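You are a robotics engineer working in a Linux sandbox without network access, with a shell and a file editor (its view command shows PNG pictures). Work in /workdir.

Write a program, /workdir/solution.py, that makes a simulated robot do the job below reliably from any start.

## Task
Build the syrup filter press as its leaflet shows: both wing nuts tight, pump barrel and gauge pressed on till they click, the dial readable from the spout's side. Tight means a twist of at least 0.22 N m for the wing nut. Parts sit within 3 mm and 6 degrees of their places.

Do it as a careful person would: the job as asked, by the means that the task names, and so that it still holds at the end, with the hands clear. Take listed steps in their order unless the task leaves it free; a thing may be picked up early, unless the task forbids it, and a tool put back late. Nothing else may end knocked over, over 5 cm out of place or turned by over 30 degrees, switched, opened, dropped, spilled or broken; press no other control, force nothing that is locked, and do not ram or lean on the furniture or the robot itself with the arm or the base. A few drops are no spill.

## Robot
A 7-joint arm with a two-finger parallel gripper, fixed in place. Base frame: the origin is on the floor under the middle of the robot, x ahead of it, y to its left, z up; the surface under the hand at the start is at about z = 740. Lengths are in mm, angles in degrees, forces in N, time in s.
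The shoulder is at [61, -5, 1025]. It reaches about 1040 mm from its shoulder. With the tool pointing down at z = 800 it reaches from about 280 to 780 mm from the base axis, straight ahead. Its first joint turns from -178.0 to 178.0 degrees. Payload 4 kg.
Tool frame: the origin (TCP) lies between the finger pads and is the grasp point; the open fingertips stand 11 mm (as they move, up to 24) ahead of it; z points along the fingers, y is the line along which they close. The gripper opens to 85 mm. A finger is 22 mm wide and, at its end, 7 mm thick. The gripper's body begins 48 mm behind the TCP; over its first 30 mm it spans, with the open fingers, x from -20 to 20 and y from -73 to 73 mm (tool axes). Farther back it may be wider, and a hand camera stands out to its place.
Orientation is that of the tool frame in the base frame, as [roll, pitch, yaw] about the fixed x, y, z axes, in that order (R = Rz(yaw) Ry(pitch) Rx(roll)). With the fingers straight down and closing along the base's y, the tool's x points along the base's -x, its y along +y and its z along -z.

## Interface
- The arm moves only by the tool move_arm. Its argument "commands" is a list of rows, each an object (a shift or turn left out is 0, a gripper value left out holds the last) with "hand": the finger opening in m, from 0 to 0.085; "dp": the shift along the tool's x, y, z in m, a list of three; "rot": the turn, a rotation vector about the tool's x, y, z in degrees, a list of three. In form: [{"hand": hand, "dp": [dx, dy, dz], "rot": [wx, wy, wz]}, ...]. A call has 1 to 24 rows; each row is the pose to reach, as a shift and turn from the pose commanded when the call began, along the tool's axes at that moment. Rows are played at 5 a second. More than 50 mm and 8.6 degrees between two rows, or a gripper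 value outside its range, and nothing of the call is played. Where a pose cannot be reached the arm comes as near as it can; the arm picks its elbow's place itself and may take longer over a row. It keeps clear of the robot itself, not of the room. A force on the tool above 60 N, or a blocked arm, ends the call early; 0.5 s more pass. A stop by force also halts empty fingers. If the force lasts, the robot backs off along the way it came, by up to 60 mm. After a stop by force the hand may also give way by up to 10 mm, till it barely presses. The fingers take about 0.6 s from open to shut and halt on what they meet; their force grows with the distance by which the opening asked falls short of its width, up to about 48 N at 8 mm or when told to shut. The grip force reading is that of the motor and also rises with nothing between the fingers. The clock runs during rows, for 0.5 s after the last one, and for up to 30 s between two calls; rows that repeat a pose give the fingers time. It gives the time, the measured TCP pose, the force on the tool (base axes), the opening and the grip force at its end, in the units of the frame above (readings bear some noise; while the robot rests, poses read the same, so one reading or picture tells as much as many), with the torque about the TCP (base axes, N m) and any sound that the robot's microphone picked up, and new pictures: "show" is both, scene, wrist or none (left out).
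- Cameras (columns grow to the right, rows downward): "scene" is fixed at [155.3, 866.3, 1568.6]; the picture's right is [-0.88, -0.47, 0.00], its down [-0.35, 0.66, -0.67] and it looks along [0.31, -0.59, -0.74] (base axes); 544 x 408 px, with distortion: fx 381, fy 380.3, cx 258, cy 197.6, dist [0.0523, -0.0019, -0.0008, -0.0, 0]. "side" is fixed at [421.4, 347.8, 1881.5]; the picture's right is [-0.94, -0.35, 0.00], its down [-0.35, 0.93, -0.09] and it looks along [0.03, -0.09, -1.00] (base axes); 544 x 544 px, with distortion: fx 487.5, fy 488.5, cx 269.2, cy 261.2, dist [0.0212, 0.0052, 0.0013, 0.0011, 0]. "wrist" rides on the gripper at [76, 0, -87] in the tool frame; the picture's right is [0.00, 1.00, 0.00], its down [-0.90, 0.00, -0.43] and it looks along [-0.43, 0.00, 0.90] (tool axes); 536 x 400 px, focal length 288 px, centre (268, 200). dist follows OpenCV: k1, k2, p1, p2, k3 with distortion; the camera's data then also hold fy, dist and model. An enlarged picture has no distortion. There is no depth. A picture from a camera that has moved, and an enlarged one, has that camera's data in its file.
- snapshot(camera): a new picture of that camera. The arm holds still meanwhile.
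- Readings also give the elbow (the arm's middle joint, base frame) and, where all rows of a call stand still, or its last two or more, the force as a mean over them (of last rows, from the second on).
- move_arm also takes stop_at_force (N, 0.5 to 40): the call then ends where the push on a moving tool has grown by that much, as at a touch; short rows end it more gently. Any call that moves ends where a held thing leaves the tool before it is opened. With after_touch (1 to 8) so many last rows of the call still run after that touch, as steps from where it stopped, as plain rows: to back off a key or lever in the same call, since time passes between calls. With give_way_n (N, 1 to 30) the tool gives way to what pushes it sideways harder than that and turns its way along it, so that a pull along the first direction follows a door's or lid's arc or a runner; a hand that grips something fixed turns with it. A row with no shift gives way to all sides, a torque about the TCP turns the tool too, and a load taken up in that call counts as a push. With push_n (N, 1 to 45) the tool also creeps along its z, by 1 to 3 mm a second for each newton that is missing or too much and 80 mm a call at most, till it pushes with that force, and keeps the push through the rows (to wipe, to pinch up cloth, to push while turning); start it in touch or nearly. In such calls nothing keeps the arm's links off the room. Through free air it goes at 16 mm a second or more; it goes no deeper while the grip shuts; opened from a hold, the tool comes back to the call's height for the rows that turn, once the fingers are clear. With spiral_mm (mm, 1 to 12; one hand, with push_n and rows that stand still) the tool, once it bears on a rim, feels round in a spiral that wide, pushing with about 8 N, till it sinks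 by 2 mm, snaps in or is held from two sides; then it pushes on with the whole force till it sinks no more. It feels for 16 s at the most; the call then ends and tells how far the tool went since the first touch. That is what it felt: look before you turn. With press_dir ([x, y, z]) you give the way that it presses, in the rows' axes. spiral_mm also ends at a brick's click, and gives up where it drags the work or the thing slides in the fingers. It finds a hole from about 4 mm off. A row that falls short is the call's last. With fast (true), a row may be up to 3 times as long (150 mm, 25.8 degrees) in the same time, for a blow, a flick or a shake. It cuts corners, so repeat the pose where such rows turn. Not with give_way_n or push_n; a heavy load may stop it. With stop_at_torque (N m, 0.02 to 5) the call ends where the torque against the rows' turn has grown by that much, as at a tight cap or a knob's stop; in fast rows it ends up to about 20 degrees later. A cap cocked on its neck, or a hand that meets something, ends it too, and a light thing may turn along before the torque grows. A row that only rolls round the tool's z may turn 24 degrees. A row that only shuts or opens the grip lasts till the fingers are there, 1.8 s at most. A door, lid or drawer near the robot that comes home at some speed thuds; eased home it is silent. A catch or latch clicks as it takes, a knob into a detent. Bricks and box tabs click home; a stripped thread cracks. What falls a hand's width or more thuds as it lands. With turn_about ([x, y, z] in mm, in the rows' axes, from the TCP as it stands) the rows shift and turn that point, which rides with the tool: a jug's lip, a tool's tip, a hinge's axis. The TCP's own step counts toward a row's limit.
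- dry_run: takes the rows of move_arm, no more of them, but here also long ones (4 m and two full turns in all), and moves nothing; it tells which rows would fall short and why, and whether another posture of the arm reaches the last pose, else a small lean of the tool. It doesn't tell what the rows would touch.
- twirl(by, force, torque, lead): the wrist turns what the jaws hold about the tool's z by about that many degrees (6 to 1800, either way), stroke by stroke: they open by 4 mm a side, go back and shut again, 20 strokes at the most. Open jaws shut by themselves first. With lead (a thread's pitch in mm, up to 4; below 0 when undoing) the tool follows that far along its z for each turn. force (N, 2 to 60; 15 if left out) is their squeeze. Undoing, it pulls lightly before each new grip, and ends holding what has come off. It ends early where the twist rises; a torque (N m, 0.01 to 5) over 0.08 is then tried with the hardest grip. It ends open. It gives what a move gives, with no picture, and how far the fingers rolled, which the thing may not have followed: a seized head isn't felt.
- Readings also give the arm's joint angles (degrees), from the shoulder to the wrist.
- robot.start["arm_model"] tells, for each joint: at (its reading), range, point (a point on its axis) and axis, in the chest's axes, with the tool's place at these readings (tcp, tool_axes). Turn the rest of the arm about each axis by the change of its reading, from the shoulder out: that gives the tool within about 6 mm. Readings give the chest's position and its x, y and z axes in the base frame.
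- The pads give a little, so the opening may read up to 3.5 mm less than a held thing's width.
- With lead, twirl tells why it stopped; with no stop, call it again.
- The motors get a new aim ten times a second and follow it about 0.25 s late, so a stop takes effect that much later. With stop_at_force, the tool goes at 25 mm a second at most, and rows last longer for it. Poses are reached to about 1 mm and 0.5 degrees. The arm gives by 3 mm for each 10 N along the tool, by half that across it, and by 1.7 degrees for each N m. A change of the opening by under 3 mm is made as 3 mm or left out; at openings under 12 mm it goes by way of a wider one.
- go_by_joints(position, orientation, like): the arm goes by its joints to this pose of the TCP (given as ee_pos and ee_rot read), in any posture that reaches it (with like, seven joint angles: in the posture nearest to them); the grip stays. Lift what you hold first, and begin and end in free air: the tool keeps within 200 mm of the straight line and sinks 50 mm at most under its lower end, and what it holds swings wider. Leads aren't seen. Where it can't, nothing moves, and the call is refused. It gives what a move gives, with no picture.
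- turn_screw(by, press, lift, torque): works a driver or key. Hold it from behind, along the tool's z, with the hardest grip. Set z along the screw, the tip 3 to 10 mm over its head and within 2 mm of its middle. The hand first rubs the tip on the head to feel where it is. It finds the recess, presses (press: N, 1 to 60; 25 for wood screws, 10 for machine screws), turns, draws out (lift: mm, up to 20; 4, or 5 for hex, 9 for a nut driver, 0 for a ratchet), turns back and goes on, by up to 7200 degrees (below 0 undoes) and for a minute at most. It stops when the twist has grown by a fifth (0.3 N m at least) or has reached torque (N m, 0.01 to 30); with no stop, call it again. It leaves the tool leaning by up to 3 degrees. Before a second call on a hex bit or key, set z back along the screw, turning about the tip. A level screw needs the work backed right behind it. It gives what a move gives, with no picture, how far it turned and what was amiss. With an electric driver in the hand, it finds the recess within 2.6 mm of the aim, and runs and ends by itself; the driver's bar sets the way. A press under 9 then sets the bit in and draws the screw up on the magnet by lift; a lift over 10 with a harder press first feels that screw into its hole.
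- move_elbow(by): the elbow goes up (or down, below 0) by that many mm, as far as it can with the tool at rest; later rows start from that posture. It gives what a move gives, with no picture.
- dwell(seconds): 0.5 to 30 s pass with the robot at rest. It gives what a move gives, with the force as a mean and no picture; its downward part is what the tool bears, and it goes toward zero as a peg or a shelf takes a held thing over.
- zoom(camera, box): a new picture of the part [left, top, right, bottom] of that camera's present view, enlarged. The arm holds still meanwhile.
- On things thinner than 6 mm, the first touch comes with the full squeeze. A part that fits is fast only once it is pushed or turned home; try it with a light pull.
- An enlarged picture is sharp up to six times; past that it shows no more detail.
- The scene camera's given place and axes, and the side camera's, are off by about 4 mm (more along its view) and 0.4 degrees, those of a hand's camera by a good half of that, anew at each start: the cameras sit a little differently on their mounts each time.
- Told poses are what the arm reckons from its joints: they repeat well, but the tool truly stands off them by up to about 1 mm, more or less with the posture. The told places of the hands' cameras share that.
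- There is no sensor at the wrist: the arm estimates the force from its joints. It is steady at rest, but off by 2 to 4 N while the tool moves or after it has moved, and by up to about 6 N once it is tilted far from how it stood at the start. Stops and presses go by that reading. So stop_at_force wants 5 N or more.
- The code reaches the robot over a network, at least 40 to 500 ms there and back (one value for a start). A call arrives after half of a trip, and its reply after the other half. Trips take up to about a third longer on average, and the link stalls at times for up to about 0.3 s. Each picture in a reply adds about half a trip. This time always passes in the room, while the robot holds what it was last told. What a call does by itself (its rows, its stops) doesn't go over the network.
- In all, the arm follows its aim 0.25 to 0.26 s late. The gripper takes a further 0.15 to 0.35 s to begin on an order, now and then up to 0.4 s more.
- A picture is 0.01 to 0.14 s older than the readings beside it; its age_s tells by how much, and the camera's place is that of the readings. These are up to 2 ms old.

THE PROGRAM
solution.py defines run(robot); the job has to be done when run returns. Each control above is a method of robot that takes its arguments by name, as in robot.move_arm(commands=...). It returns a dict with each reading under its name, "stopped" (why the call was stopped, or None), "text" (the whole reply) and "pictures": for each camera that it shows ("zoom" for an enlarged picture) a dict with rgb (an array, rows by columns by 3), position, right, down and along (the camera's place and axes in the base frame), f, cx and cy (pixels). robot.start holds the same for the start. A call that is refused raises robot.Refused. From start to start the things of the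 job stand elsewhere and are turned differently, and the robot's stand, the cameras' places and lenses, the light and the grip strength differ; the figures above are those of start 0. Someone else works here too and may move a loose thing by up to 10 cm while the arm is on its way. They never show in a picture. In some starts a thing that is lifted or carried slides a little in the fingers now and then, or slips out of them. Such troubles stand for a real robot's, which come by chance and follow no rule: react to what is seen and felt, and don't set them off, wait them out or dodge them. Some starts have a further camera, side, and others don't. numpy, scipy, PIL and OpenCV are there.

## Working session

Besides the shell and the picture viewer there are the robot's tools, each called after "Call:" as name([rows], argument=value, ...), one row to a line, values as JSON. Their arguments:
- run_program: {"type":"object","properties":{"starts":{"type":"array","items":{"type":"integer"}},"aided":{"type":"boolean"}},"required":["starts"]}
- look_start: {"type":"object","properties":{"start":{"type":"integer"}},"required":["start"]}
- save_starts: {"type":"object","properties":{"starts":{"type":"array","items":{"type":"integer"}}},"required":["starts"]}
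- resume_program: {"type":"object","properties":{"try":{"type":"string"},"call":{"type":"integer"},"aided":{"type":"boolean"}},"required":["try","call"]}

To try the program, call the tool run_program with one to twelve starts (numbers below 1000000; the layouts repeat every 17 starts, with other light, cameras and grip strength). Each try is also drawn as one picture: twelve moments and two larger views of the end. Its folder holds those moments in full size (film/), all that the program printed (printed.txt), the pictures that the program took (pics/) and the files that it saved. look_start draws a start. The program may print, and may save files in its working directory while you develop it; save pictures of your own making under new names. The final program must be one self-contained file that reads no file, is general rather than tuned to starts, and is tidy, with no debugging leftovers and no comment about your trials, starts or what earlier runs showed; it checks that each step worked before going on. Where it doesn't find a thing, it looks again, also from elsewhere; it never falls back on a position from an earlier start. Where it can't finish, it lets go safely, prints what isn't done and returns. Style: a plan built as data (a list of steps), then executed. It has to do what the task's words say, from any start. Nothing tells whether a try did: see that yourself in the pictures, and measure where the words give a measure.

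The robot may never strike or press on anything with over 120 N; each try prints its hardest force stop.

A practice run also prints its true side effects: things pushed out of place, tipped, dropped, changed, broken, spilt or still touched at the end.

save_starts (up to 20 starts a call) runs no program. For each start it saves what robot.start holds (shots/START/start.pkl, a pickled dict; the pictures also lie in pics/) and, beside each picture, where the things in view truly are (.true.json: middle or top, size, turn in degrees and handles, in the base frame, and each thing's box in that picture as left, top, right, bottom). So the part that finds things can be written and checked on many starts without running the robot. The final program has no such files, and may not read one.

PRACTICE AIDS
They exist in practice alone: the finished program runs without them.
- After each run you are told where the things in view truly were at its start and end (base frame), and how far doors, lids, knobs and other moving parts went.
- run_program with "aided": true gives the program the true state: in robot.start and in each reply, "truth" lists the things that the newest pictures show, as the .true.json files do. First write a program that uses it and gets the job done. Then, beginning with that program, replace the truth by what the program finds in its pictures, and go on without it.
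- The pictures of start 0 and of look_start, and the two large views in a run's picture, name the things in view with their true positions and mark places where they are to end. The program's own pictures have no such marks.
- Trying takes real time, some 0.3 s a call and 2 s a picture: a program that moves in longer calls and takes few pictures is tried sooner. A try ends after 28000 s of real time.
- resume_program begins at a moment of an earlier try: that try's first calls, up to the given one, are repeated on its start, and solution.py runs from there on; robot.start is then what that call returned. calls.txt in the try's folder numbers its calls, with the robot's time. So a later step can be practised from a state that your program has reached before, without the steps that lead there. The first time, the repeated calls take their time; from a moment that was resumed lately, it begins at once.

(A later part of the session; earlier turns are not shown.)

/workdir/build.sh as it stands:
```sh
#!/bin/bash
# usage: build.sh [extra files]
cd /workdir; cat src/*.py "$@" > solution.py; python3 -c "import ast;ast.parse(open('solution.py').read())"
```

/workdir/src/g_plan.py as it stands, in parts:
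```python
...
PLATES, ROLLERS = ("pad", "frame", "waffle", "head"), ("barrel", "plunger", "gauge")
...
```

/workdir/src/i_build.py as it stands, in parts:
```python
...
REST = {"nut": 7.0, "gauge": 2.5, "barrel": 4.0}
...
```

```bash
cd /workdir && cat src/h_hand.py
```

```text
# ---------------------------------------------------------------- handling parts

# The arcs from which the table is surveyed, as (radius, bearings), and the two views taken at each bearing.
SURVEYS = [(525, range(-48, 97, 24)), (440, range(-60, 109, 24)), (610, range(-54, 103, 22))]
SURVEY_VIEWS = [(120, 0, 416, 221), (135, 185, 401, 383.5)]


def above(tool, height):
    """The tool pose drawn back from a grip, upward and square to the closing line."""
    return pose(height * unit(UP - tool[:3, 1] * tool[2, 1])) @ tool


class Handler:
    """Looks at, takes, carries and sets down the things on the table."""

    def __init__(self, robot):
        self.arm, self.scene = Arm(robot), Scene()
        self.held = self.pinch = self.in_hand = None
        self.unreached = []  # places to which the arm did not get with the held thing

    # moving

    def go(self, *poses, **options):
        stopped = self.arm.move(*poses, **options)
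        if stopped:
            raise Trouble(f"the arm was stopped: {stopped}")

    def rise(self):
        """Draws the hand straight up into free air; returns why it stopped early, if it did."""
        height = np.clip(TABLE + 170 - carry(self.arm.tool, self.body())[:, 2].min(), 20, 170)
        return self.arm.move(shift(z=height) @ self.arm.tool, stride=5, stop_at_force=20)

    def body(self):
        """Points all over the hand and its load, in the tool frame."""
        width = round(max(self.arm.width, self.arm.opening))
        load = [carry(self.in_hand, self.held.shape.skin(8))] if self.held else []
        return np.vstack([hand(width).skin(12), fingers(width).skin(8), *load])

    def raised(self, tool, below, level):
        """The pose lifted till the hand is above the level, and its joints; below are the joints before the lift.

        It is drawn in where it would be out of reach, and rolled where a joint would have to pass its stop.
        """
        tool = shift(z=max(0, level - carry(tool, self.body())[:, 2].min())) @ tool
        inward = unit((self.arm.chain.foot - tool[:3, 3]) * [1, 1, 0])
        steps, rolls = np.reshape(np.meshgrid((0, 20, 40, 70, 110), (0, -20, 20, -40, 40)), (2, -1))
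        options = np.array([pose(step * inward) @ tool @ spin(z=roll) for step, roll in zip(steps, rolls)])
        joints, cost = strain(self.arm.chain, options)
        cost[np.abs(joints - below).max(1) > 180] = np.inf
        best = np.argmin(cost + steps / 25 + np.abs(rolls) / 4)
        return (options[best], joints[best]) if np.isfinite(cost[best]) else (None, None)

    def travel(self, goal):
        """Takes the hand and its load to the goal, over everything in between."""
        arm, relief, body = self.arm, self.scene.relief(), self.body()
        distance, turn = apart(arm.tool, goal)
        shares = np.linspace(0, 1, 25)
        straight = np.array([between(arm.tool, goal, share) for share in shares])
        joints, margin = arm.chain.solve(straight)
        smooth = margin[1:].min() > 2 and np.abs(np.diff([arm.joints, *joints], axis=0)).max() < 60
        clearance = np.minimum(3 + 0.4 * distance * np.minimum(shares, 1 - shares), 20)
        if distance < 400 and turn < 35 and smooth and np.all(relief.gap(straight, body, coarse=True) > clearance):
            return self.go(goal)
        for level in TABLE + np.array([150, 190, 230, 280, 330]):
            (lifted, first), (_, last) = self.raised(arm.tool, arm.joints, level), self.raised(goal, joints[-1], level)
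            if first is None:
                lifted, first = arm.tool, arm.joints
            if last is None:
                continue
            path = arm.chain.forward(np.linspace(first, last, 60))[0]
            if relief.gap(path, body, coarse=True).min() > 10:
                self.go(lifted, rest=0)
                arm.swing(last)
                return self.go(goal)
        raise Trouble("there is no free way for the arm")

    def easiest(self, tools, costs, sides):
        """Of the tool poses, the one that is easiest to reach when shifted by these sides; returns it so shifted."""
        arm, relief, body = self.arm, self.scene.relief(), self.body()
        for side in sides:
            shifted = np.array(tools) @ shift(y=side)
            costs = costs + strain(arm.chain, shifted, arm.joints)[1] / len(sides)
            costs[relief.gap(shifted, body, coarse=True) < 8] = np.inf
        if np.isinf(costs.min()):
            raise Trouble("the arm cannot get there")
        best = tools[costs.argmin()]
        return sorted((best @ shift(y=side) for side in sides), key=lambda tool: apart(tool, arm.tool)[0])

    # looking

    def load(self):
        """The held thing as a screen in pictures."""
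        return [(self.held.shape, self.arm.tool @ self.in_hand, 1.5)] if self.held else []

    def snap(self, thing, margin=6.0):
        corners = thing.corners
        return self.arm.snap(corners + margin * unit(corners - thing.middle), self.load())

    def survey(self, radius, bearings):
        """Sweeps the table from high up and takes stock; returns the pictures."""
        arm, pictures = self.arm, []
        if heading(arm.tool[:3, 3]) > np.mean(bearings):
            bearings = bearings[::-1]
        for bearing in bearings:
            self.travel(pose(arm.chain.foot) @ spin(z=bearing) @ downward((radius, 0, TABLE + 430), 0, 20))
            pictures += [arm.zoom(box) for box in SURVEY_VIEWS]
        if arm.hue is None:
            arm.hue = table_hue(pictures)
            for picture in pictures:
                picture.balance(arm.hue)
        self.scene.take_stock(pictures)
        keep_all(pictures, self.scene)
        return pictures

    def inspect(self, thing, elsewhere):
        """Looks for the thing at its last place from two points close by; returns a picture if it is there.

        With a load in the hand, the two points lie far enough apart to see past that.
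        """
        scene, arm = self.scene, self.arm
        distance = 100 + thing.shape.radius / 2 + (80 if thing.state == MISSING or self.held else 0)
        spread = 190 if self.held else 40
        yaws, leans, extras = np.reshape(np.meshgrid(np.arange(0, 360, 30), (0, 20, -20, 45, -45), (0, 60)), (3, -1))
        views = [downward(thing.middle, yaw, lean) @ shift(z=-distance - extra)
                 for yaw, lean, extra in zip(yaws, leans, extras)]
        alike = np.array([apart(view, arm.tool)[1] < 80 for view in views])
        if not self.held:
            arm.opening = 85
        wides, close_ups = [], []
        for view in self.easiest(views, slant_cost(leans) + extras / 20 + 4 * elsewhere * alike, (-spread, spread)):
            self.travel(view)
            wides.append(arm.zoom([0, 0, *arm.view.size], self.load()))
            if not close_ups or thing.state == MISSING:
                scene.take_stock(wides, reach=250)
            close_ups.append(self.snap(thing, 12))
        found = scene.search(thing, close_ups, 0.25, reach=40 + thing.shape.radius)
        keep(close_ups[0], thing.shape, thing.frame)
        keep(close_ups[1], thing.shape, thing.frame)
        if not found:
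            thing.state = MISSING
            thing.mirages.append(thing.middle)
        elif length(thing.middle - carry(views[0], (0, 0, distance))) < 50 or not thing.is_part:
            scene.measure_around(thing, wides)
            return close_ups[-1]
        return None

    def locate(self, thing):
        """Finds the thing, wherever it is by now; returns a picture of it from close by."""
        for arc in (*SURVEYS[::-1], None):
            for count in range(3 if thing.frame is not None else 0):
                picture = self.inspect(thing, count > 0 and thing.state == MISSING)
                if picture:
                    return picture
            if arc:
                if self.held:  # a survey passes beyond the table's edge
                    self.set_down()
                pictures = self.survey(*arc)
                if thing.state == MISSING:  # even a faint likeness is worth a closer look
                    self.scene.search(thing, pictures, 0.02)
        raise Trouble(f"the {thing.kind} was not found")

    def measure_held(self):
        """Measures how the held thing sits in the fingers, in which it may have slid."""
        thing, tool = self.held, self.arm.tool
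        thing.frame = tool @ self.in_hand
        pictures = [self.arm.snap(thing.corners + 10 * unit(thing.corners - thing.middle))]
        self.scene.screen(pictures, thing)
        pivot = shift(z=fingertip(self.pinch.width) - 6)
        slid = [tool @ pivot @ spin(y=turn) @ inverse(pivot) @ self.in_hand for turn in (0, -12, 12, -25, 25)]
        frame, _ = refit(thing, slid, pictures, [4, 2, 4, 2, 6, 2], tool, reach=10)
        frame, merit = refit(thing, [frame], pictures, [2, 1, 2, 1, 3, 1], tool)
        log("held", thing.kind, merit, (inverse(tool) @ frame - self.in_hand)[:3, 3], turn_of(inverse(tool) @ frame @ inverse(self.in_hand)))
        keep(pictures[0], thing.shape, frame)
        if merit > 0.2:
            thing.frame, self.in_hand = frame, inverse(tool) @ frame
        return merit > 0.2

    # taking and setting down

    def attitudes(self, thing):
        """Sets of attitudes in which to set the thing down, the most useful first, and whether each needs a firm grip.

        A nut that is let go at a slight tilt tips onto its foot.
        """
        if thing.tilt < 30:
            return [([UPRIGHT], False)]
        upright = [spin(x=-22), spin(x=22)] if thing.kind == "nut" else [UPRIGHT]
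        halfway = ON_END if thing.kind in PLATES else LYING
        turned_half = [([halfway, halfway @ ABOUT], True)] if thing.tilt > 105 else []
        return [(upright, True), *turned_half, ([pose(turn=thing.frame[:3, :3])], False)]

    def plan_grip(self, thing, seats, absent=()):
        """A grip in which the thing can go to one of its seats, or else to a place where it is easier to take."""
        relief = self.scene.relief(thing, *absent)
        sunk = -relief.gap(thing.frame, thing.shape.corners)[0]
        if 0 < sunk < 3:  # it cannot lie deeper than what bears it
            thing.frame = shift(z=sunk) @ thing.frame
        grip = choose_grip(self.arm, relief, thing, seats, seating=True) if thing.tilt < 30 else None
        for attitudes, firm in self.attitudes(thing):
            grip = grip or choose_grip(self.arm, relief, thing, self.scene.resting(thing, attitudes), firm=firm)
        return grip

    def choose_goal(self, goals, seating=False):
        """The best of these poses for the held thing, or None."""
        costs = carrying_cost(self.held, goals)
        for place in self.unreached:
            costs[length(goals[:, :3, 3] - place) < 40] = np.inf
        end, _ = cheapest_end(self.arm.chain, self.scene.relief(), self.pinch, goals @ inverse(self.in_hand),
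                              self.arm.joints, costs, seating)
        return None if end is None else goals[end]

    def take(self, thing, picture, seats=()):
        """Grips and lifts the thing that the picture shows; returns False if there is no room for that."""
        arm, pictures = self.arm, [picture]
        for height, doubt in ((95, [3, 3, 3, 3, 3, 4]), (LIFT, [2, 2, 0.7, 1, 1, 3])):
            grip = self.plan_grip(thing, seats)
            if grip is None:
                return False
            pinch, hold = grip
            log("grip", thing.kind, pinch.width, pinch.firm, "slant", angle((thing.frame @ hold)[:3, 2], -UP), hold[:3, 3])
            arm.opening = pinch.width + pinch.stroke
            self.travel(above(thing.frame @ hold, height))
            pictures.append(self.snap(thing))
            self.scene.measure(thing, pictures, doubt)
            pictures.clear()
        tool = thing.frame @ hold
        room = self.scene.relief(thing).gap(tool, fingers(pinch.width, pinch.stroke).skin(3))[0]
        deepest = shift(z=-room - 0.5) @ tool if room < 2.5 else tool  # near the floor, the fingers go right down to it
        self.go(above(tool, 18))
        thing.failed.append(pinch)
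        if not arm.move(above(tool, 7), stride=4, stop_at_force=10):
            arm.move(deepest, stride=3, stop_at_force=8)
        log("at grip", why(), (inverse(tool) @ arm.tool)[:3, 3], arm.force, "room", room)
        if (arm.tool - tool)[2, 3] > 3:
            raise Trouble(f"the fingers met something on their way to the {thing.kind}")
        arm.grip(pinch.width - 9)
        log("gripped", arm.width, arm.reading["finger_force"], arm.force)
        if abs(arm.width - pinch.width + 1) > 4:
            arm.grip(pinch.width + pinch.stroke)
            raise Trouble(f"the fingers missed the {thing.kind}")
        thing.failed, thing.visited, thing.mirages, thing.leads = [], [], [], []
        thing.origins.append(thing.frame)
        self.held, self.pinch, self.unreached = thing, pinch, []
        self.in_hand, thing.state = inverse(arm.tool) @ thing.frame, HELD
        self.go(above(arm.tool, LIFT), stride=12)
        self.measure_held()
        return True

    def clear_beside(self, thing):
        """Takes up a loose part that keeps the fingers from the thing; returns whether there is one."""
        others = [other for other in self.scene.neighbours(thing, 80) if other.is_part]
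        for absent in (*([other] for other in others), others):
            if absent and self.plan_grip(thing, (), absent):
                for other in absent:
                    if self.plan_grip(other, ()) and self.take(other, self.locate(other)):
                        return True
        return False

    def push_clear(self, thing):
        """Pushes the thing with the shut fingers toward where there is room to take it."""
        arm, relief = self.arm, self.scene.relief(thing)
        for way, distance in pushes(arm, self.scene, thing):
            path = push_path(arm.chain, relief, thing, way, distance)
            if path is not None:
                break
        else:
            thing.failed.clear()
            raise Trouble(f"there is no room to take the {thing.kind}")
        log("push", thing.kind, way, distance, "from", path[0, :3, 3], "slant", angle(path[0, :3, 2], -UP))
        thing.visited += [thing.middle, thing.middle + distance * way]
        arm.opening = 0
        self.travel(shift(z=thing.corners[:, 2].max() + 45 - path[0, 2, 3]) @ path[0])
        self.go(shift(z=15) @ path[0], stride=10, stop_at_force=12)
        arm.move(path[0], stride=3, stop_at_force=8)
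        log("push down", why(), (arm.tool - path[0])[:3, 3], arm.force)
        if apart(arm.tool, path[0])[0] < 4:
            arm.move(path[1], stride=4, stop_at_force=12)
            log("pushed", why(), (arm.tool - path[-1])[:3, 3], arm.force)
            pushed = max(0, (arm.tool - path[0])[:3, 3] @ way - 6)
            thing.frame = settled(relief, thing, pose(pushed * way) @ thing.frame)
            arm.move(pose(2 * UP - 3 * way) @ arm.tool)
        self.rise()

    def bring(self, frame, **options):
        """Moves the held thing straight to this pose; returns why the arm stopped early, if it did."""
        stopped = self.arm.move(frame @ inverse(self.in_hand), **options)
        self.held.frame = self.arm.tool @ self.in_hand
        if self.arm.width < self.arm.opening + 3:
            raise Trouble(f"the {self.held.kind} slipped out of the fingers")
        return stopped

    def let_go(self, state=LOOSE):
        thing, self.held = self.held, None
        thing.frame, thing.state = self.arm.tool @ self.in_hand, state
        if state == MISSING:  # it has fallen onto whatever is under it
            fall = self.scene.relief(thing).gap(thing.frame, thing.shape.skin(8))[0]
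            thing.frame = shift(z=-max(0, fall)) @ thing.frame
        self.arm.grip(self.pinch.width + self.pinch.stroke)

    def is_handy(self, thing):
        """Whether a firm grip can take the thing on from its pose, to an attitude that is of use."""
        return any(choose_grip(self.arm, self.scene.relief(), thing, self.scene.resting(thing, attitudes))
                   for attitudes, firm in self.attitudes(thing) if firm or thing.tilt < 30)

    def resting_place(self):
        """A pose for the held thing at a free spot, upright and handy if that can be done; or else its last one."""
        thing = self.held
        for attitudes, firm in self.attitudes(thing):
            frames, awkward = self.scene.resting(thing, attitudes), []
            while (self.pinch.firm or not firm) and (goal := self.choose_goal(frames)) is not None:
                again = any(apart(goal, origin)[0] < 35 and angle(goal[:3, 2], origin[:3, 2]) < 40
                            for origin in thing.origins)
                if not again and self.is_handy(Thing(thing.kind, goal)):
                    return goal
                awkward.append(goal)
                frames = frames[(frames != goal).any((1, 2))]
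            if awkward:
                return awkward[0]
        return thing.origins[-1]

    def set_down(self):
        goal = self.resting_place()
        self.travel(shift(z=LIFT) @ goal @ inverse(self.in_hand))
        self.measure_held()
        touched = (self.bring(shift(z=10) @ goal, stride=8, stop_at_force=10)
                   or self.bring(shift(z=-5) @ goal, stride=2, stop_at_force=5))
        log("down", why(), (self.arm.tool @ self.in_hand - goal)[:3, 3], self.arm.force, "slant", angle(self.arm.tool[:3, 2], -UP))
        if apart(self.held.frame, goal)[0] > (LIFT + 5 if touched else 15):
            self.unreached.append(goal[:3, 3])
            raise Trouble(f"the {self.held.kind} did not get down to its resting place")
        self.let_go()
        self.go(above(self.arm.tool, 12), above(self.arm.tool, 60), stride=12)

    def recover(self):
        """After a mishap: takes note of a lost load, and draws the hand up into free air."""
        arm = self.arm
        arm.call("dwell", seconds=1.5)
        if self.held and arm.width < arm.opening + 3:
            self.let_go(MISSING)
        elif not self.held and arm.opening < arm.width - 1:
            arm.grip(arm.width + 10)
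        if self.rise() and self.held:
            self.let_go(MISSING)
            self.rise()
```

```bash
cd /workdir && cat src/i_build.py x_dev.py
```

```text
# ---------------------------------------------------------------- building

@dataclass(eq=False)
class Step:
    """A part, what it goes on, its place in that thing's frame, and what is done to it once it is on."""
    name: str
    part: str
    base: str
    place: tuple
    finish: tuple = ()


PLAN = [
    Step("first pad", "pad", "stand", (0, 0, 50)),
    Step("first frame", "frame", "stand", (0, 0, 55)),
    Step("second pad", "pad", "stand", (0, 0, 67)),
    Step("waffle plate", "waffle", "stand", (0, 0, 72)),
    Step("third pad", "pad", "stand", (0, 0, 84)),
    Step("second frame", "frame", "stand", (0, 0, 89)),
    Step("fourth pad", "pad", "stand", (0, 0, 101)),
    Step("head plate", "head", "stand", (0, 0, 106)),
    Step("first wing nut", "nut", "stand", (ROD_X, 0, 121), ("screw_down",)),
    Step("second wing nut", "nut", "stand", (-ROD_X, 0, 121), ("screw_down", "tighten_nuts")),
    Step("gauge", "gauge", "head", (GAUGE_X, 0, 15), ("press_home",)),
    Step("pump barrel", "barrel", "head", (PUMP_X, 0, 16), ("press_home",)),
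    Step("plunger", "plunger", "barrel", (0, 0, 17.5)),
]

# How each kind of part may be turned in its place, and how far above that place it may rest before it is finished.
YAWS = {"pad": (0, 180), "frame": (0, 180), "waffle": (0, 180), "head": (0,), "gauge": (0,)}
REST = {"nut": 7.0, "gauge": 2.5, "barrel": 4.0}
# The height of the guide that a base offers: the rods, the nipples, the barrel's mouth.
GUIDE_TOP = {"stand": ROD_TOP, "head": 27.3, "barrel": 80.0}
# The gauge is pressed with the fingertips, the barrel with the palm: the opening, and how far that is ahead of the TCP.
PRESSED_WITH = {"gauge": (14.0, fingertip(14.0)), "barrel": (85.0, -50.0)}
MOST_PUSH = 45  # N; beyond that, the arm's own give has to provide the force
KEY_TWIST = 0.42  # N m; well above the 0.22 that make a wing nut tight, as the reading is coarse
TRIES, PATIENCE = 15, 2400  # how often, and for how many seconds, a step is tried
STAND_DOUBT = [3, 3, 1, 0.2, 0.2, 2]


class Builder(Handler):
    """Carries out the steps of the plan."""

    def __init__(self, robot):
        super().__init__(robot)
        self.parts, self.finished, self.clicks_before = {}, set(), 0

    def prepare(self):
        arm = self.arm
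        arm.grip(85)
        self.go(shift(z=max(0, TABLE + 400 - arm.tool[2, 3])) @ arm.tool)
        if not arm.calibrate():
            self.go(arm.tool @ spin(z=30))
            arm.calibrate()
        log("mount", arm.mount[:3, 3], turn_of(arm.mount))
        for arc in SURVEYS:
            if self.scene.all(states=(MISSING,)):
                self.survey(*arc)

    def perform(self, step):
        """Does the step, from whatever state an earlier try at it has left."""
        if self.scene.stand.state == MISSING:
            self.locate(self.scene.stand)
        if step not in self.parts:
            alike = [thing for thing in self.scene.things if thing.kind == step.part]
            self.parts[step] = max((thing for thing in alike if thing not in self.parts.values()), key=self.urgency)
        for begun, thing in self.parts.items():
            if thing.state != BUILT:
                self.put(begun)
            if begun not in self.finished:
                for action in begun.finish:
                    getattr(self, action)(begun)
                self.finished.add(begun)

    def urgency(self, thing):
        """Of like parts, one that leans on something goes first; a missing one goes last."""
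        if thing.state == MISSING:
            return -np.inf
        distance = length(thing.middle - self.scene.stand.middle)
        return (thing.tilt if thing.kind in PLATES else -thing.tilt) - distance / 200

    def base_of(self, step):
        return next(thing for thing in self.scene.things if thing.kind == step.base)

    def seats(self, step):
        """The poses in which the step's part may end."""
        place = carry(self.base_of(step).frame, step.place)
        yaw = heading(self.scene.stand.frame[:3, 0])
        return np.array([pose(place) @ spin(z=yaw + turn) for turn in YAWS.get(step.part, range(0, 360, 15))])

    def nearest_seat(self, step, frame):
        return min(self.seats(step), key=lambda seat: apart(seat, frame)[1])

    def sits(self, step, rest=0.0):
        """Whether the step's part was last seen in its place, or at most by rest above it."""
        thing = self.parts[step]
        seat = self.nearest_seat(step, thing.frame)
        x, y, z = (thing.frame - seat)[:3, 3]
        turn = apart(seat, thing.frame)[1] if step.part in YAWS else thing.tilt
        log("sits", step.name, np.array([x, y, z]), turn, thing.tilt)
        return np.hypot(x, y) < 4 and -5 < z < rest + 4 and turn < (8 if step.part not in YAWS else 3.5 if rest else 6)

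    # putting a part on

    def put(self, step):
        """Brings the part to its place, by way of the table if it has to be stood up first."""
        thing = self.parts[step]
        for _ in range(10):
            if not self.held:
                picture = self.locate(thing)
                if thing.kind == "gauge":
                    thing.frame = dial_up(thing.frame, picture)
                if self.sits(step, REST.get(step.part, 0)):
                    thing.frame = self.nearest_seat(step, thing.frame) if step.part in PLATES else levelled(thing.frame)
                    thing.state = BUILT
                    return
                if not (self.take(thing, picture, self.seats(step)) or self.clear_beside(thing)):
                    self.push_clear(thing)
                    continue
            ready = self.held is thing and self.pinch.firm
            seat = self.choose_goal(self.seats(step), seating=True) if ready else None
            if seat is None:
                self.set_down()
            else:
                self.put_on(step, seat)
        raise Trouble(f"the {step.name} does not stay in its place")

    def either_side(self, tool, offsets):
        """The tool pose shifted each way by the first of the offsets that is within reach; the nearer side first."""
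        sides = []
        for way in (-1, 1):
            options = np.array([tool @ shift(y=way * offset) for offset in offsets])
            sides += list(options[np.isfinite(strain(self.arm.chain, options)[1])][:1])
        return sorted(sides or [tool], key=lambda side: apart(side, self.arm.tool)[0])

    def put_on(self, step, seat):
        """Lines the held part up with its guide, slides it down and lets go."""
        scene, base, entry = self.scene, self.base_of(step), GUIDE_TOP[step.base] - step.place[2]
        hover = shift(z=entry + 24) @ seat @ inverse(self.in_hand)
        pictures, close_ups = [], []
        for side in self.either_side(hover, (135, 110, 85) if step.part in PLATES else (70, 40)):
            self.travel(side)
            pictures.append(self.snap(scene.stand))
            close_ups += [self.snap(base)] if base is not scene.stand else []
        scene.measure(scene.stand, pictures, STAND_DOUBT)
        if close_ups:
            scene.measure(base, close_ups, [1, 1, 1, 0.3, 0.3, 1])
        seat, self.clicks_before = self.nearest_seat(step, seat), self.arm.clicks
        self.travel(shift(z=entry + 20) @ seat @ inverse(self.in_hand))
        if not self.measure_held():
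            self.set_down()
            return
        for height in (12, 6, 3):
            self.bring(shift(z=entry + height) @ seat, stride=5, stop_at_force=10)
        log("over", (self.held.frame - seat)[:3, 3] - [0, 0, entry], turn_of(self.held.frame @ inverse(seat)), self.arm.force)
        self.finished.discard(step)
        self.held.leads = [seat]
        if not self.slide_down(seat, 10 if step.part in PLATES else REST.get(step.part, 0) + 2):
            scene.stand.state = MISSING
            raise Trouble(f"the {step.name} does not slide down")
        self.let_go()
        self.go(above(self.arm.tool, 12), above(self.arm.tool, 70), stride=12)

    def slide_down(self, seat, slack):
        """Lowers the held part, feeling the way where it catches; returns whether it came within slack of the seat."""
        arm, seat = self.arm, seat.copy()
        for _ in range(4):
            self.bring(shift(z=-3) @ seat, stride=4, stop_at_force=12)
            log("slide", why(), (self.held.frame - seat)[:3, 3], arm.force)
            if (self.held.frame - seat)[2, 3] < slack:
                return True
            arm.push(12, spiral_mm=3, press_dir=list(-arm.tool[2, :3]))
            log("spiral", str(arm.reading["stopped"])[18:50], (arm.tool @ self.in_hand - seat)[:3, 3], arm.force)
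            seat[:2, 3] = (arm.tool @ self.in_hand)[:2, 3]
        return False

    # finishing

    def look_again(self, step):
        """Draws the hand up and measures the stand and the step's part."""
        scene, thing = self.scene, self.parts[step]
        self.go(above(self.arm.tool, 15), stride=8)
        self.go(shift(z=thing.corners[:, 2].max() + 75 - self.arm.tool[2, 3]) @ self.arm.tool)
        scene.measure(scene.stand, [self.snap(scene.stand)], STAND_DOUBT)
        turns = range(0, 180, 15) if step.part == "nut" else (0,)
        scene.measure(thing, [self.snap(thing, 12)], [0.7, 0.7, 3, 1, 1, 8], turns)

    def straddle(self, step, turn, opening, tips):
        """Lowers the open fingers round the nut, their line at turn to its wings, till the tips are that high on it."""
        arm, nut = self.arm, self.parts[step]
        place = [*self.seats(step)[0, :2, 3], nut.frame[2, 3] + tips + fingertip(opening)]
        tools = np.array([downward(place, heading(nut.frame[:3, 1]) + turn + half) for half in (0, 180)])
        joints, cost = strain(arm.chain, tools)
        tool = tools[np.argmin(cost + np.abs(joints[:, 6] - 80) / 50)]  # the last joint needs room to turn
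        arm.opening = opening
        self.travel(above(tool, 45))
        self.go(above(tool, 25))
        arm.move(tool, stride=3, stop_at_force=8)
        log("straddle", why(), (arm.tool - tool)[:3, 3], arm.joints[6])
        if apart(arm.tool, tool)[0] > 2.5:
            raise Trouble("the fingers did not get round the wing nut")

    def screw_down(self, step):
        """Spins the nut down its rod till it bears on the head plate."""
        for _ in range(8):
            self.straddle(step, 0, 48, 10)
            stopped = self.arm.call("twirl", by=1800, force=25, torque=0.3, lead=1.25)["stopped"]
            log("twirl", stopped, self.arm.reading.get("fingers rolled"), self.arm.joints[6], self.arm.width)
            self.arm.grip(max(self.arm.width, 48))
            self.look_again(step)
            if self.sits(step) and stopped:
                return
        raise Trouble(f"the {step.name} does not screw down")

    def tighten_nuts(self, _):
        for step in self.parts:
            if step.part == "nut" and not any(self.tighten(step) for _ in range(6)):
                raise Trouble(f"the {step.name} does not get tight")

    def tighten(self, step):
        """Turns the nut by one stroke with the fingers as a key against its wings; returns whether it is tight."""
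        arm = self.arm
        self.straddle(step, 90, 21, 6)
        start, twists = arm.tool, [0.0]
        for turn in range(28, 120, 3):
            arm.move(start @ spin(z=turn))
            twists.append(arm.reading["wrist_torque"][2])
            if min(twists[-2:]) > KEY_TWIST:
                break
        log("key", turn, np.array(twists) * 10)
        arm.grip(32)
        self.look_again(step)
        return min(twists[-2:]) > KEY_TWIST and self.sits(step)

    def press_home(self, step):
        """Presses on the part's top, harder and harder, till it clicks."""
        arm, thing = self.arm, self.parts[step]
        arm.opening, ahead = PRESSED_WITH[step.part]
        place = [*self.seats(step)[0, :2, 3], thing.corners[:, 2].max() + ahead + 15]
        yaw = heading(self.scene.stand.frame[:3, 0])
        near = self.easiest([downward(place, yaw + half) for half in (0, 180)], 0.0, (0,))[0]
        self.travel(shift(z=10 + fingertip(arm.opening) - ahead) @ near)
        self.go(near, stride=5, stop_at_force=10)
        arm.move(shift(z=-23) @ near, stride=2, stop_at_force=6)
        touch = arm.tool
        log("touch", why(), (arm.tool - near)[:3, 3] + [0, 0, 15], arm.force)
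        for force in range(10, 60, 5):
            if arm.clicks > self.clicks_before or apart(arm.tool, touch)[0] > 7:
                break
            if force <= MOST_PUSH:
                arm.push(force)
            else:
                arm.rows([shift(z=1.5)] * 4)
            log("push", force, (arm.tool - touch)[:3, 3], arm.force, arm.width)
        for _ in range(2):  # the first move does little more than take the push off
            arm.move(shift(z=5) @ near, stride=8)
        log("up", (arm.tool - near)[:3, 3], arm.force, arm.width)
        arm.grip(85)
        self.look_again(step)
        if not (arm.clicks > self.clicks_before and self.sits(step)):
            raise Trouble(f"the {step.name} did not click home")

    def leave(self):
        """Puts down whatever is still held and takes the hand well away from everything."""
        self.recover()
        if self.held:
            self.set_down()
        self.travel(self.raised(self.arm.tool, self.arm.joints, TABLE + 320)[0])


def attempt(builder, action, *arguments):
    """Tries the action till it works; returns what went wrong last if it never does."""
    problem, deadline = None, builder.arm.reading["clock"] + PATIENCE
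    for _ in range(TRIES):
        try:
            if problem:
                builder.recover()
            action(*arguments)
            return None
        except Exception as trouble:  # whatever went wrong, the arm must not be left in the middle of a move
            problem = trouble
            log("TROUBLE", trouble if isinstance(trouble, Trouble) else __import__("traceback").format_exc())
        if builder.arm.reading["clock"] > deadline:
            break
    return problem


def run(robot):
    builder = Builder(robot)
    dev_start(builder)
    problem, left = attempt(builder, builder.prepare), list(PLAN)
    while left and not problem:
        log("=====", left[0].name)
        problem = attempt(builder, builder.perform, left[0])
        if not problem:
            left.pop(0)
            checkpoint(builder, len(PLAN) - len(left))
    attempt(builder, builder.leave)
    if problem:
        print(f"Stopped, as {problem}. Not done: {', '.join(step.name for step in left)}.")
    else:
        print("The filter press is built.")
import pickle as _pk, time as _tm
_B=[None]
def log(*a):
    def f(x):
        if isinstance(x,np.ndarray): return '['+' '.join('%.1f'%v for v in x.ravel())+']'
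        if isinstance(x,(float,np.floating)): return '%.2f'%x
        return str(x)
    open('log.txt','a').write('%5.0f '%(_B[0].arm.reading['clock'] if _B[0] else 0)+' '.join(map(f,a))+'\n')
_N=[0]
def _name(s): return next((k for k,v in SHAPES.items() if v is s),'')
def _pack(picture):
    return dict(png=cv2.imencode('.jpg',picture.rgb,[1,96,cv2.IMWRITE_JPEG_SAMPLING_FACTOR,cv2.IMWRITE_JPEG_SAMPLING_FACTOR_444])[1],f=picture.f,centre=picture.centre,camera=picture.camera,tool=picture.hand[0][1] if picture.hand else np.eye(4),width=_B[0].arm.width,hue=_B[0].arm.hue,
       screens=[(_name(s),F,m) for s,F,m in picture.screens if _name(s)])
def keep(picture,shape,frame):
    _N[0]+=1
    _pk.dump(dict(_pack(picture),kind=_name(shape),frame=frame,clock=_B[0].arm.reading['clock']),open('k%03d.pkl'%_N[0],'wb'))
    with open('log.txt','rb+') as f: f.seek(-1,2); f.write(b' k%d\n'%_N[0])
def keep_all(pictures,scene):
    _N[0]+=1
    _pk.dump(dict(pics=[_pack(p) for p in pictures],things=[(t.kind,t.frame,t.state) for t in scene.things]),open('s%03d.pkl'%_N[0],'wb')); log('stock s%d'%_N[0],[t.kind for t in scene.things if t.state==MISSING])
_CALLS=[0]
_call=Arm.call
def _counted(self,control,**a):
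    r=_call(self,control,**a); _CALLS[0]+=1
    if r.get('heard'): log('   HEARD',r.get('heard'))
    s=r.get('stopped')
    if s and why(s)!='TOUCH' and control!='twirl' and 'spiral_mm' not in a: log('   STOP',control,s[:150])
    return r
Arm.call=_counted
Arm.force=property(lambda s:np.array(s.reading['contact_force']))
def why(s=0):
    s=_B[0].arm.reading.get('stopped') if s==0 else s
    return 'TOUCH' if s and 'as much as was asked' in s else s
def dev_start(b): _B[0]=b
def checkpoint(h,name):
    a=h.arm; th=h.scene.things
    st=dict(things=[(t.kind,t.frame,t.state) for t in th],mount=a.mount,hue=a.hue,opening=a.opening,reading={k:v for k,v in a.reading.items() if k not in('pictures','truth','text','arm_model')},
        view=dict(shape=a.view.rgb.shape,f=a.view.f,cx=a.view.centre[0]+.5,cy=a.view.centre[1]+.5),chain=a.chain.__dict__,held=th.index(h.held) if h.held else None,in_hand=h.in_hand,pinch=h.pinch.__dict__ if h.pinch else None,calls=_CALLS[0],
        parts={PLAN.index(s):th.index(t) for s,t in h.parts.items()})
    _pk.dump(st,open('cp_%s.pkl'%name,'wb')); log('CHECKPOINT',name,'call',_CALLS[0],'cpu %.0f'%_tm.process_time())
def restore(robot,blob):
    import zlib,base64
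    st=_pk.loads(zlib.decompress(base64.b64decode(blob)))
    _init=Arm.__init__; Arm.__init__=lambda s,r:None; h=Builder(robot); Arm.__init__=_init; a=h.arm; _B[0]=h
    a.robot=robot; a.reading=dict(st['reading']); a.reading.update(robot.start); a.chain=Chain.__new__(Chain); a.chain.__dict__=st['chain']; a.opening=st['opening']; a.mount=st['mount']; a.hue=st['hue']; a.aim=a.tool; a.clicks=0
    a.view=Picture(dict(st['view'],rgb=np.zeros(st['view']['shape'],'u1')),np.eye(4))
    th=h.scene.things
    for t,(k,F,s) in zip(th,st['things']): t.frame,t.state=F,s
    h.held=None if st['held'] is None else th[st['held']]; h.in_hand=st['in_hand']; h.pinch=Pinch(**st['pinch']) if st['pinch'] else None; _CALLS[0]=st['calls']
    h.parts={PLAN[i]:th[j] for i,j in st['parts'].items()}; h.finished={s for s in list(h.parts)[:-1]}
    return h

_rec=Handler.recover; _T=[0]
def _recover(self):
    _rec(self); _T[0]+=1; checkpoint(self,'t%d'%_T[0])
Handler.recover=_recover
def go_on(builder,first,last=99):
    for step in PLAN[first:last]:
        log("=====",step.name); problem=attempt(builder,builder.perform,step)
        if problem: print('stopped at',step.name,problem); return
        checkpoint(builder,PLAN.index(step)+1)
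    attempt(builder,builder.leave)
```

```bash
cd /workdir && cp -r src src_old8 && python3 - <<'E'
import re
p='src/i_build.py'; s=open(p).read()
a='10 if step.part in PLATES else REST.get(step.part, 0) + 2)'
assert s.count(a)==1
s=s.replace(a,'10 if step.part in PLATES else REST.get(step.part, 2) + 2)')
open(p,'w').write(s)
E
./build.sh x_dev.py
```

```text
(no output)
```

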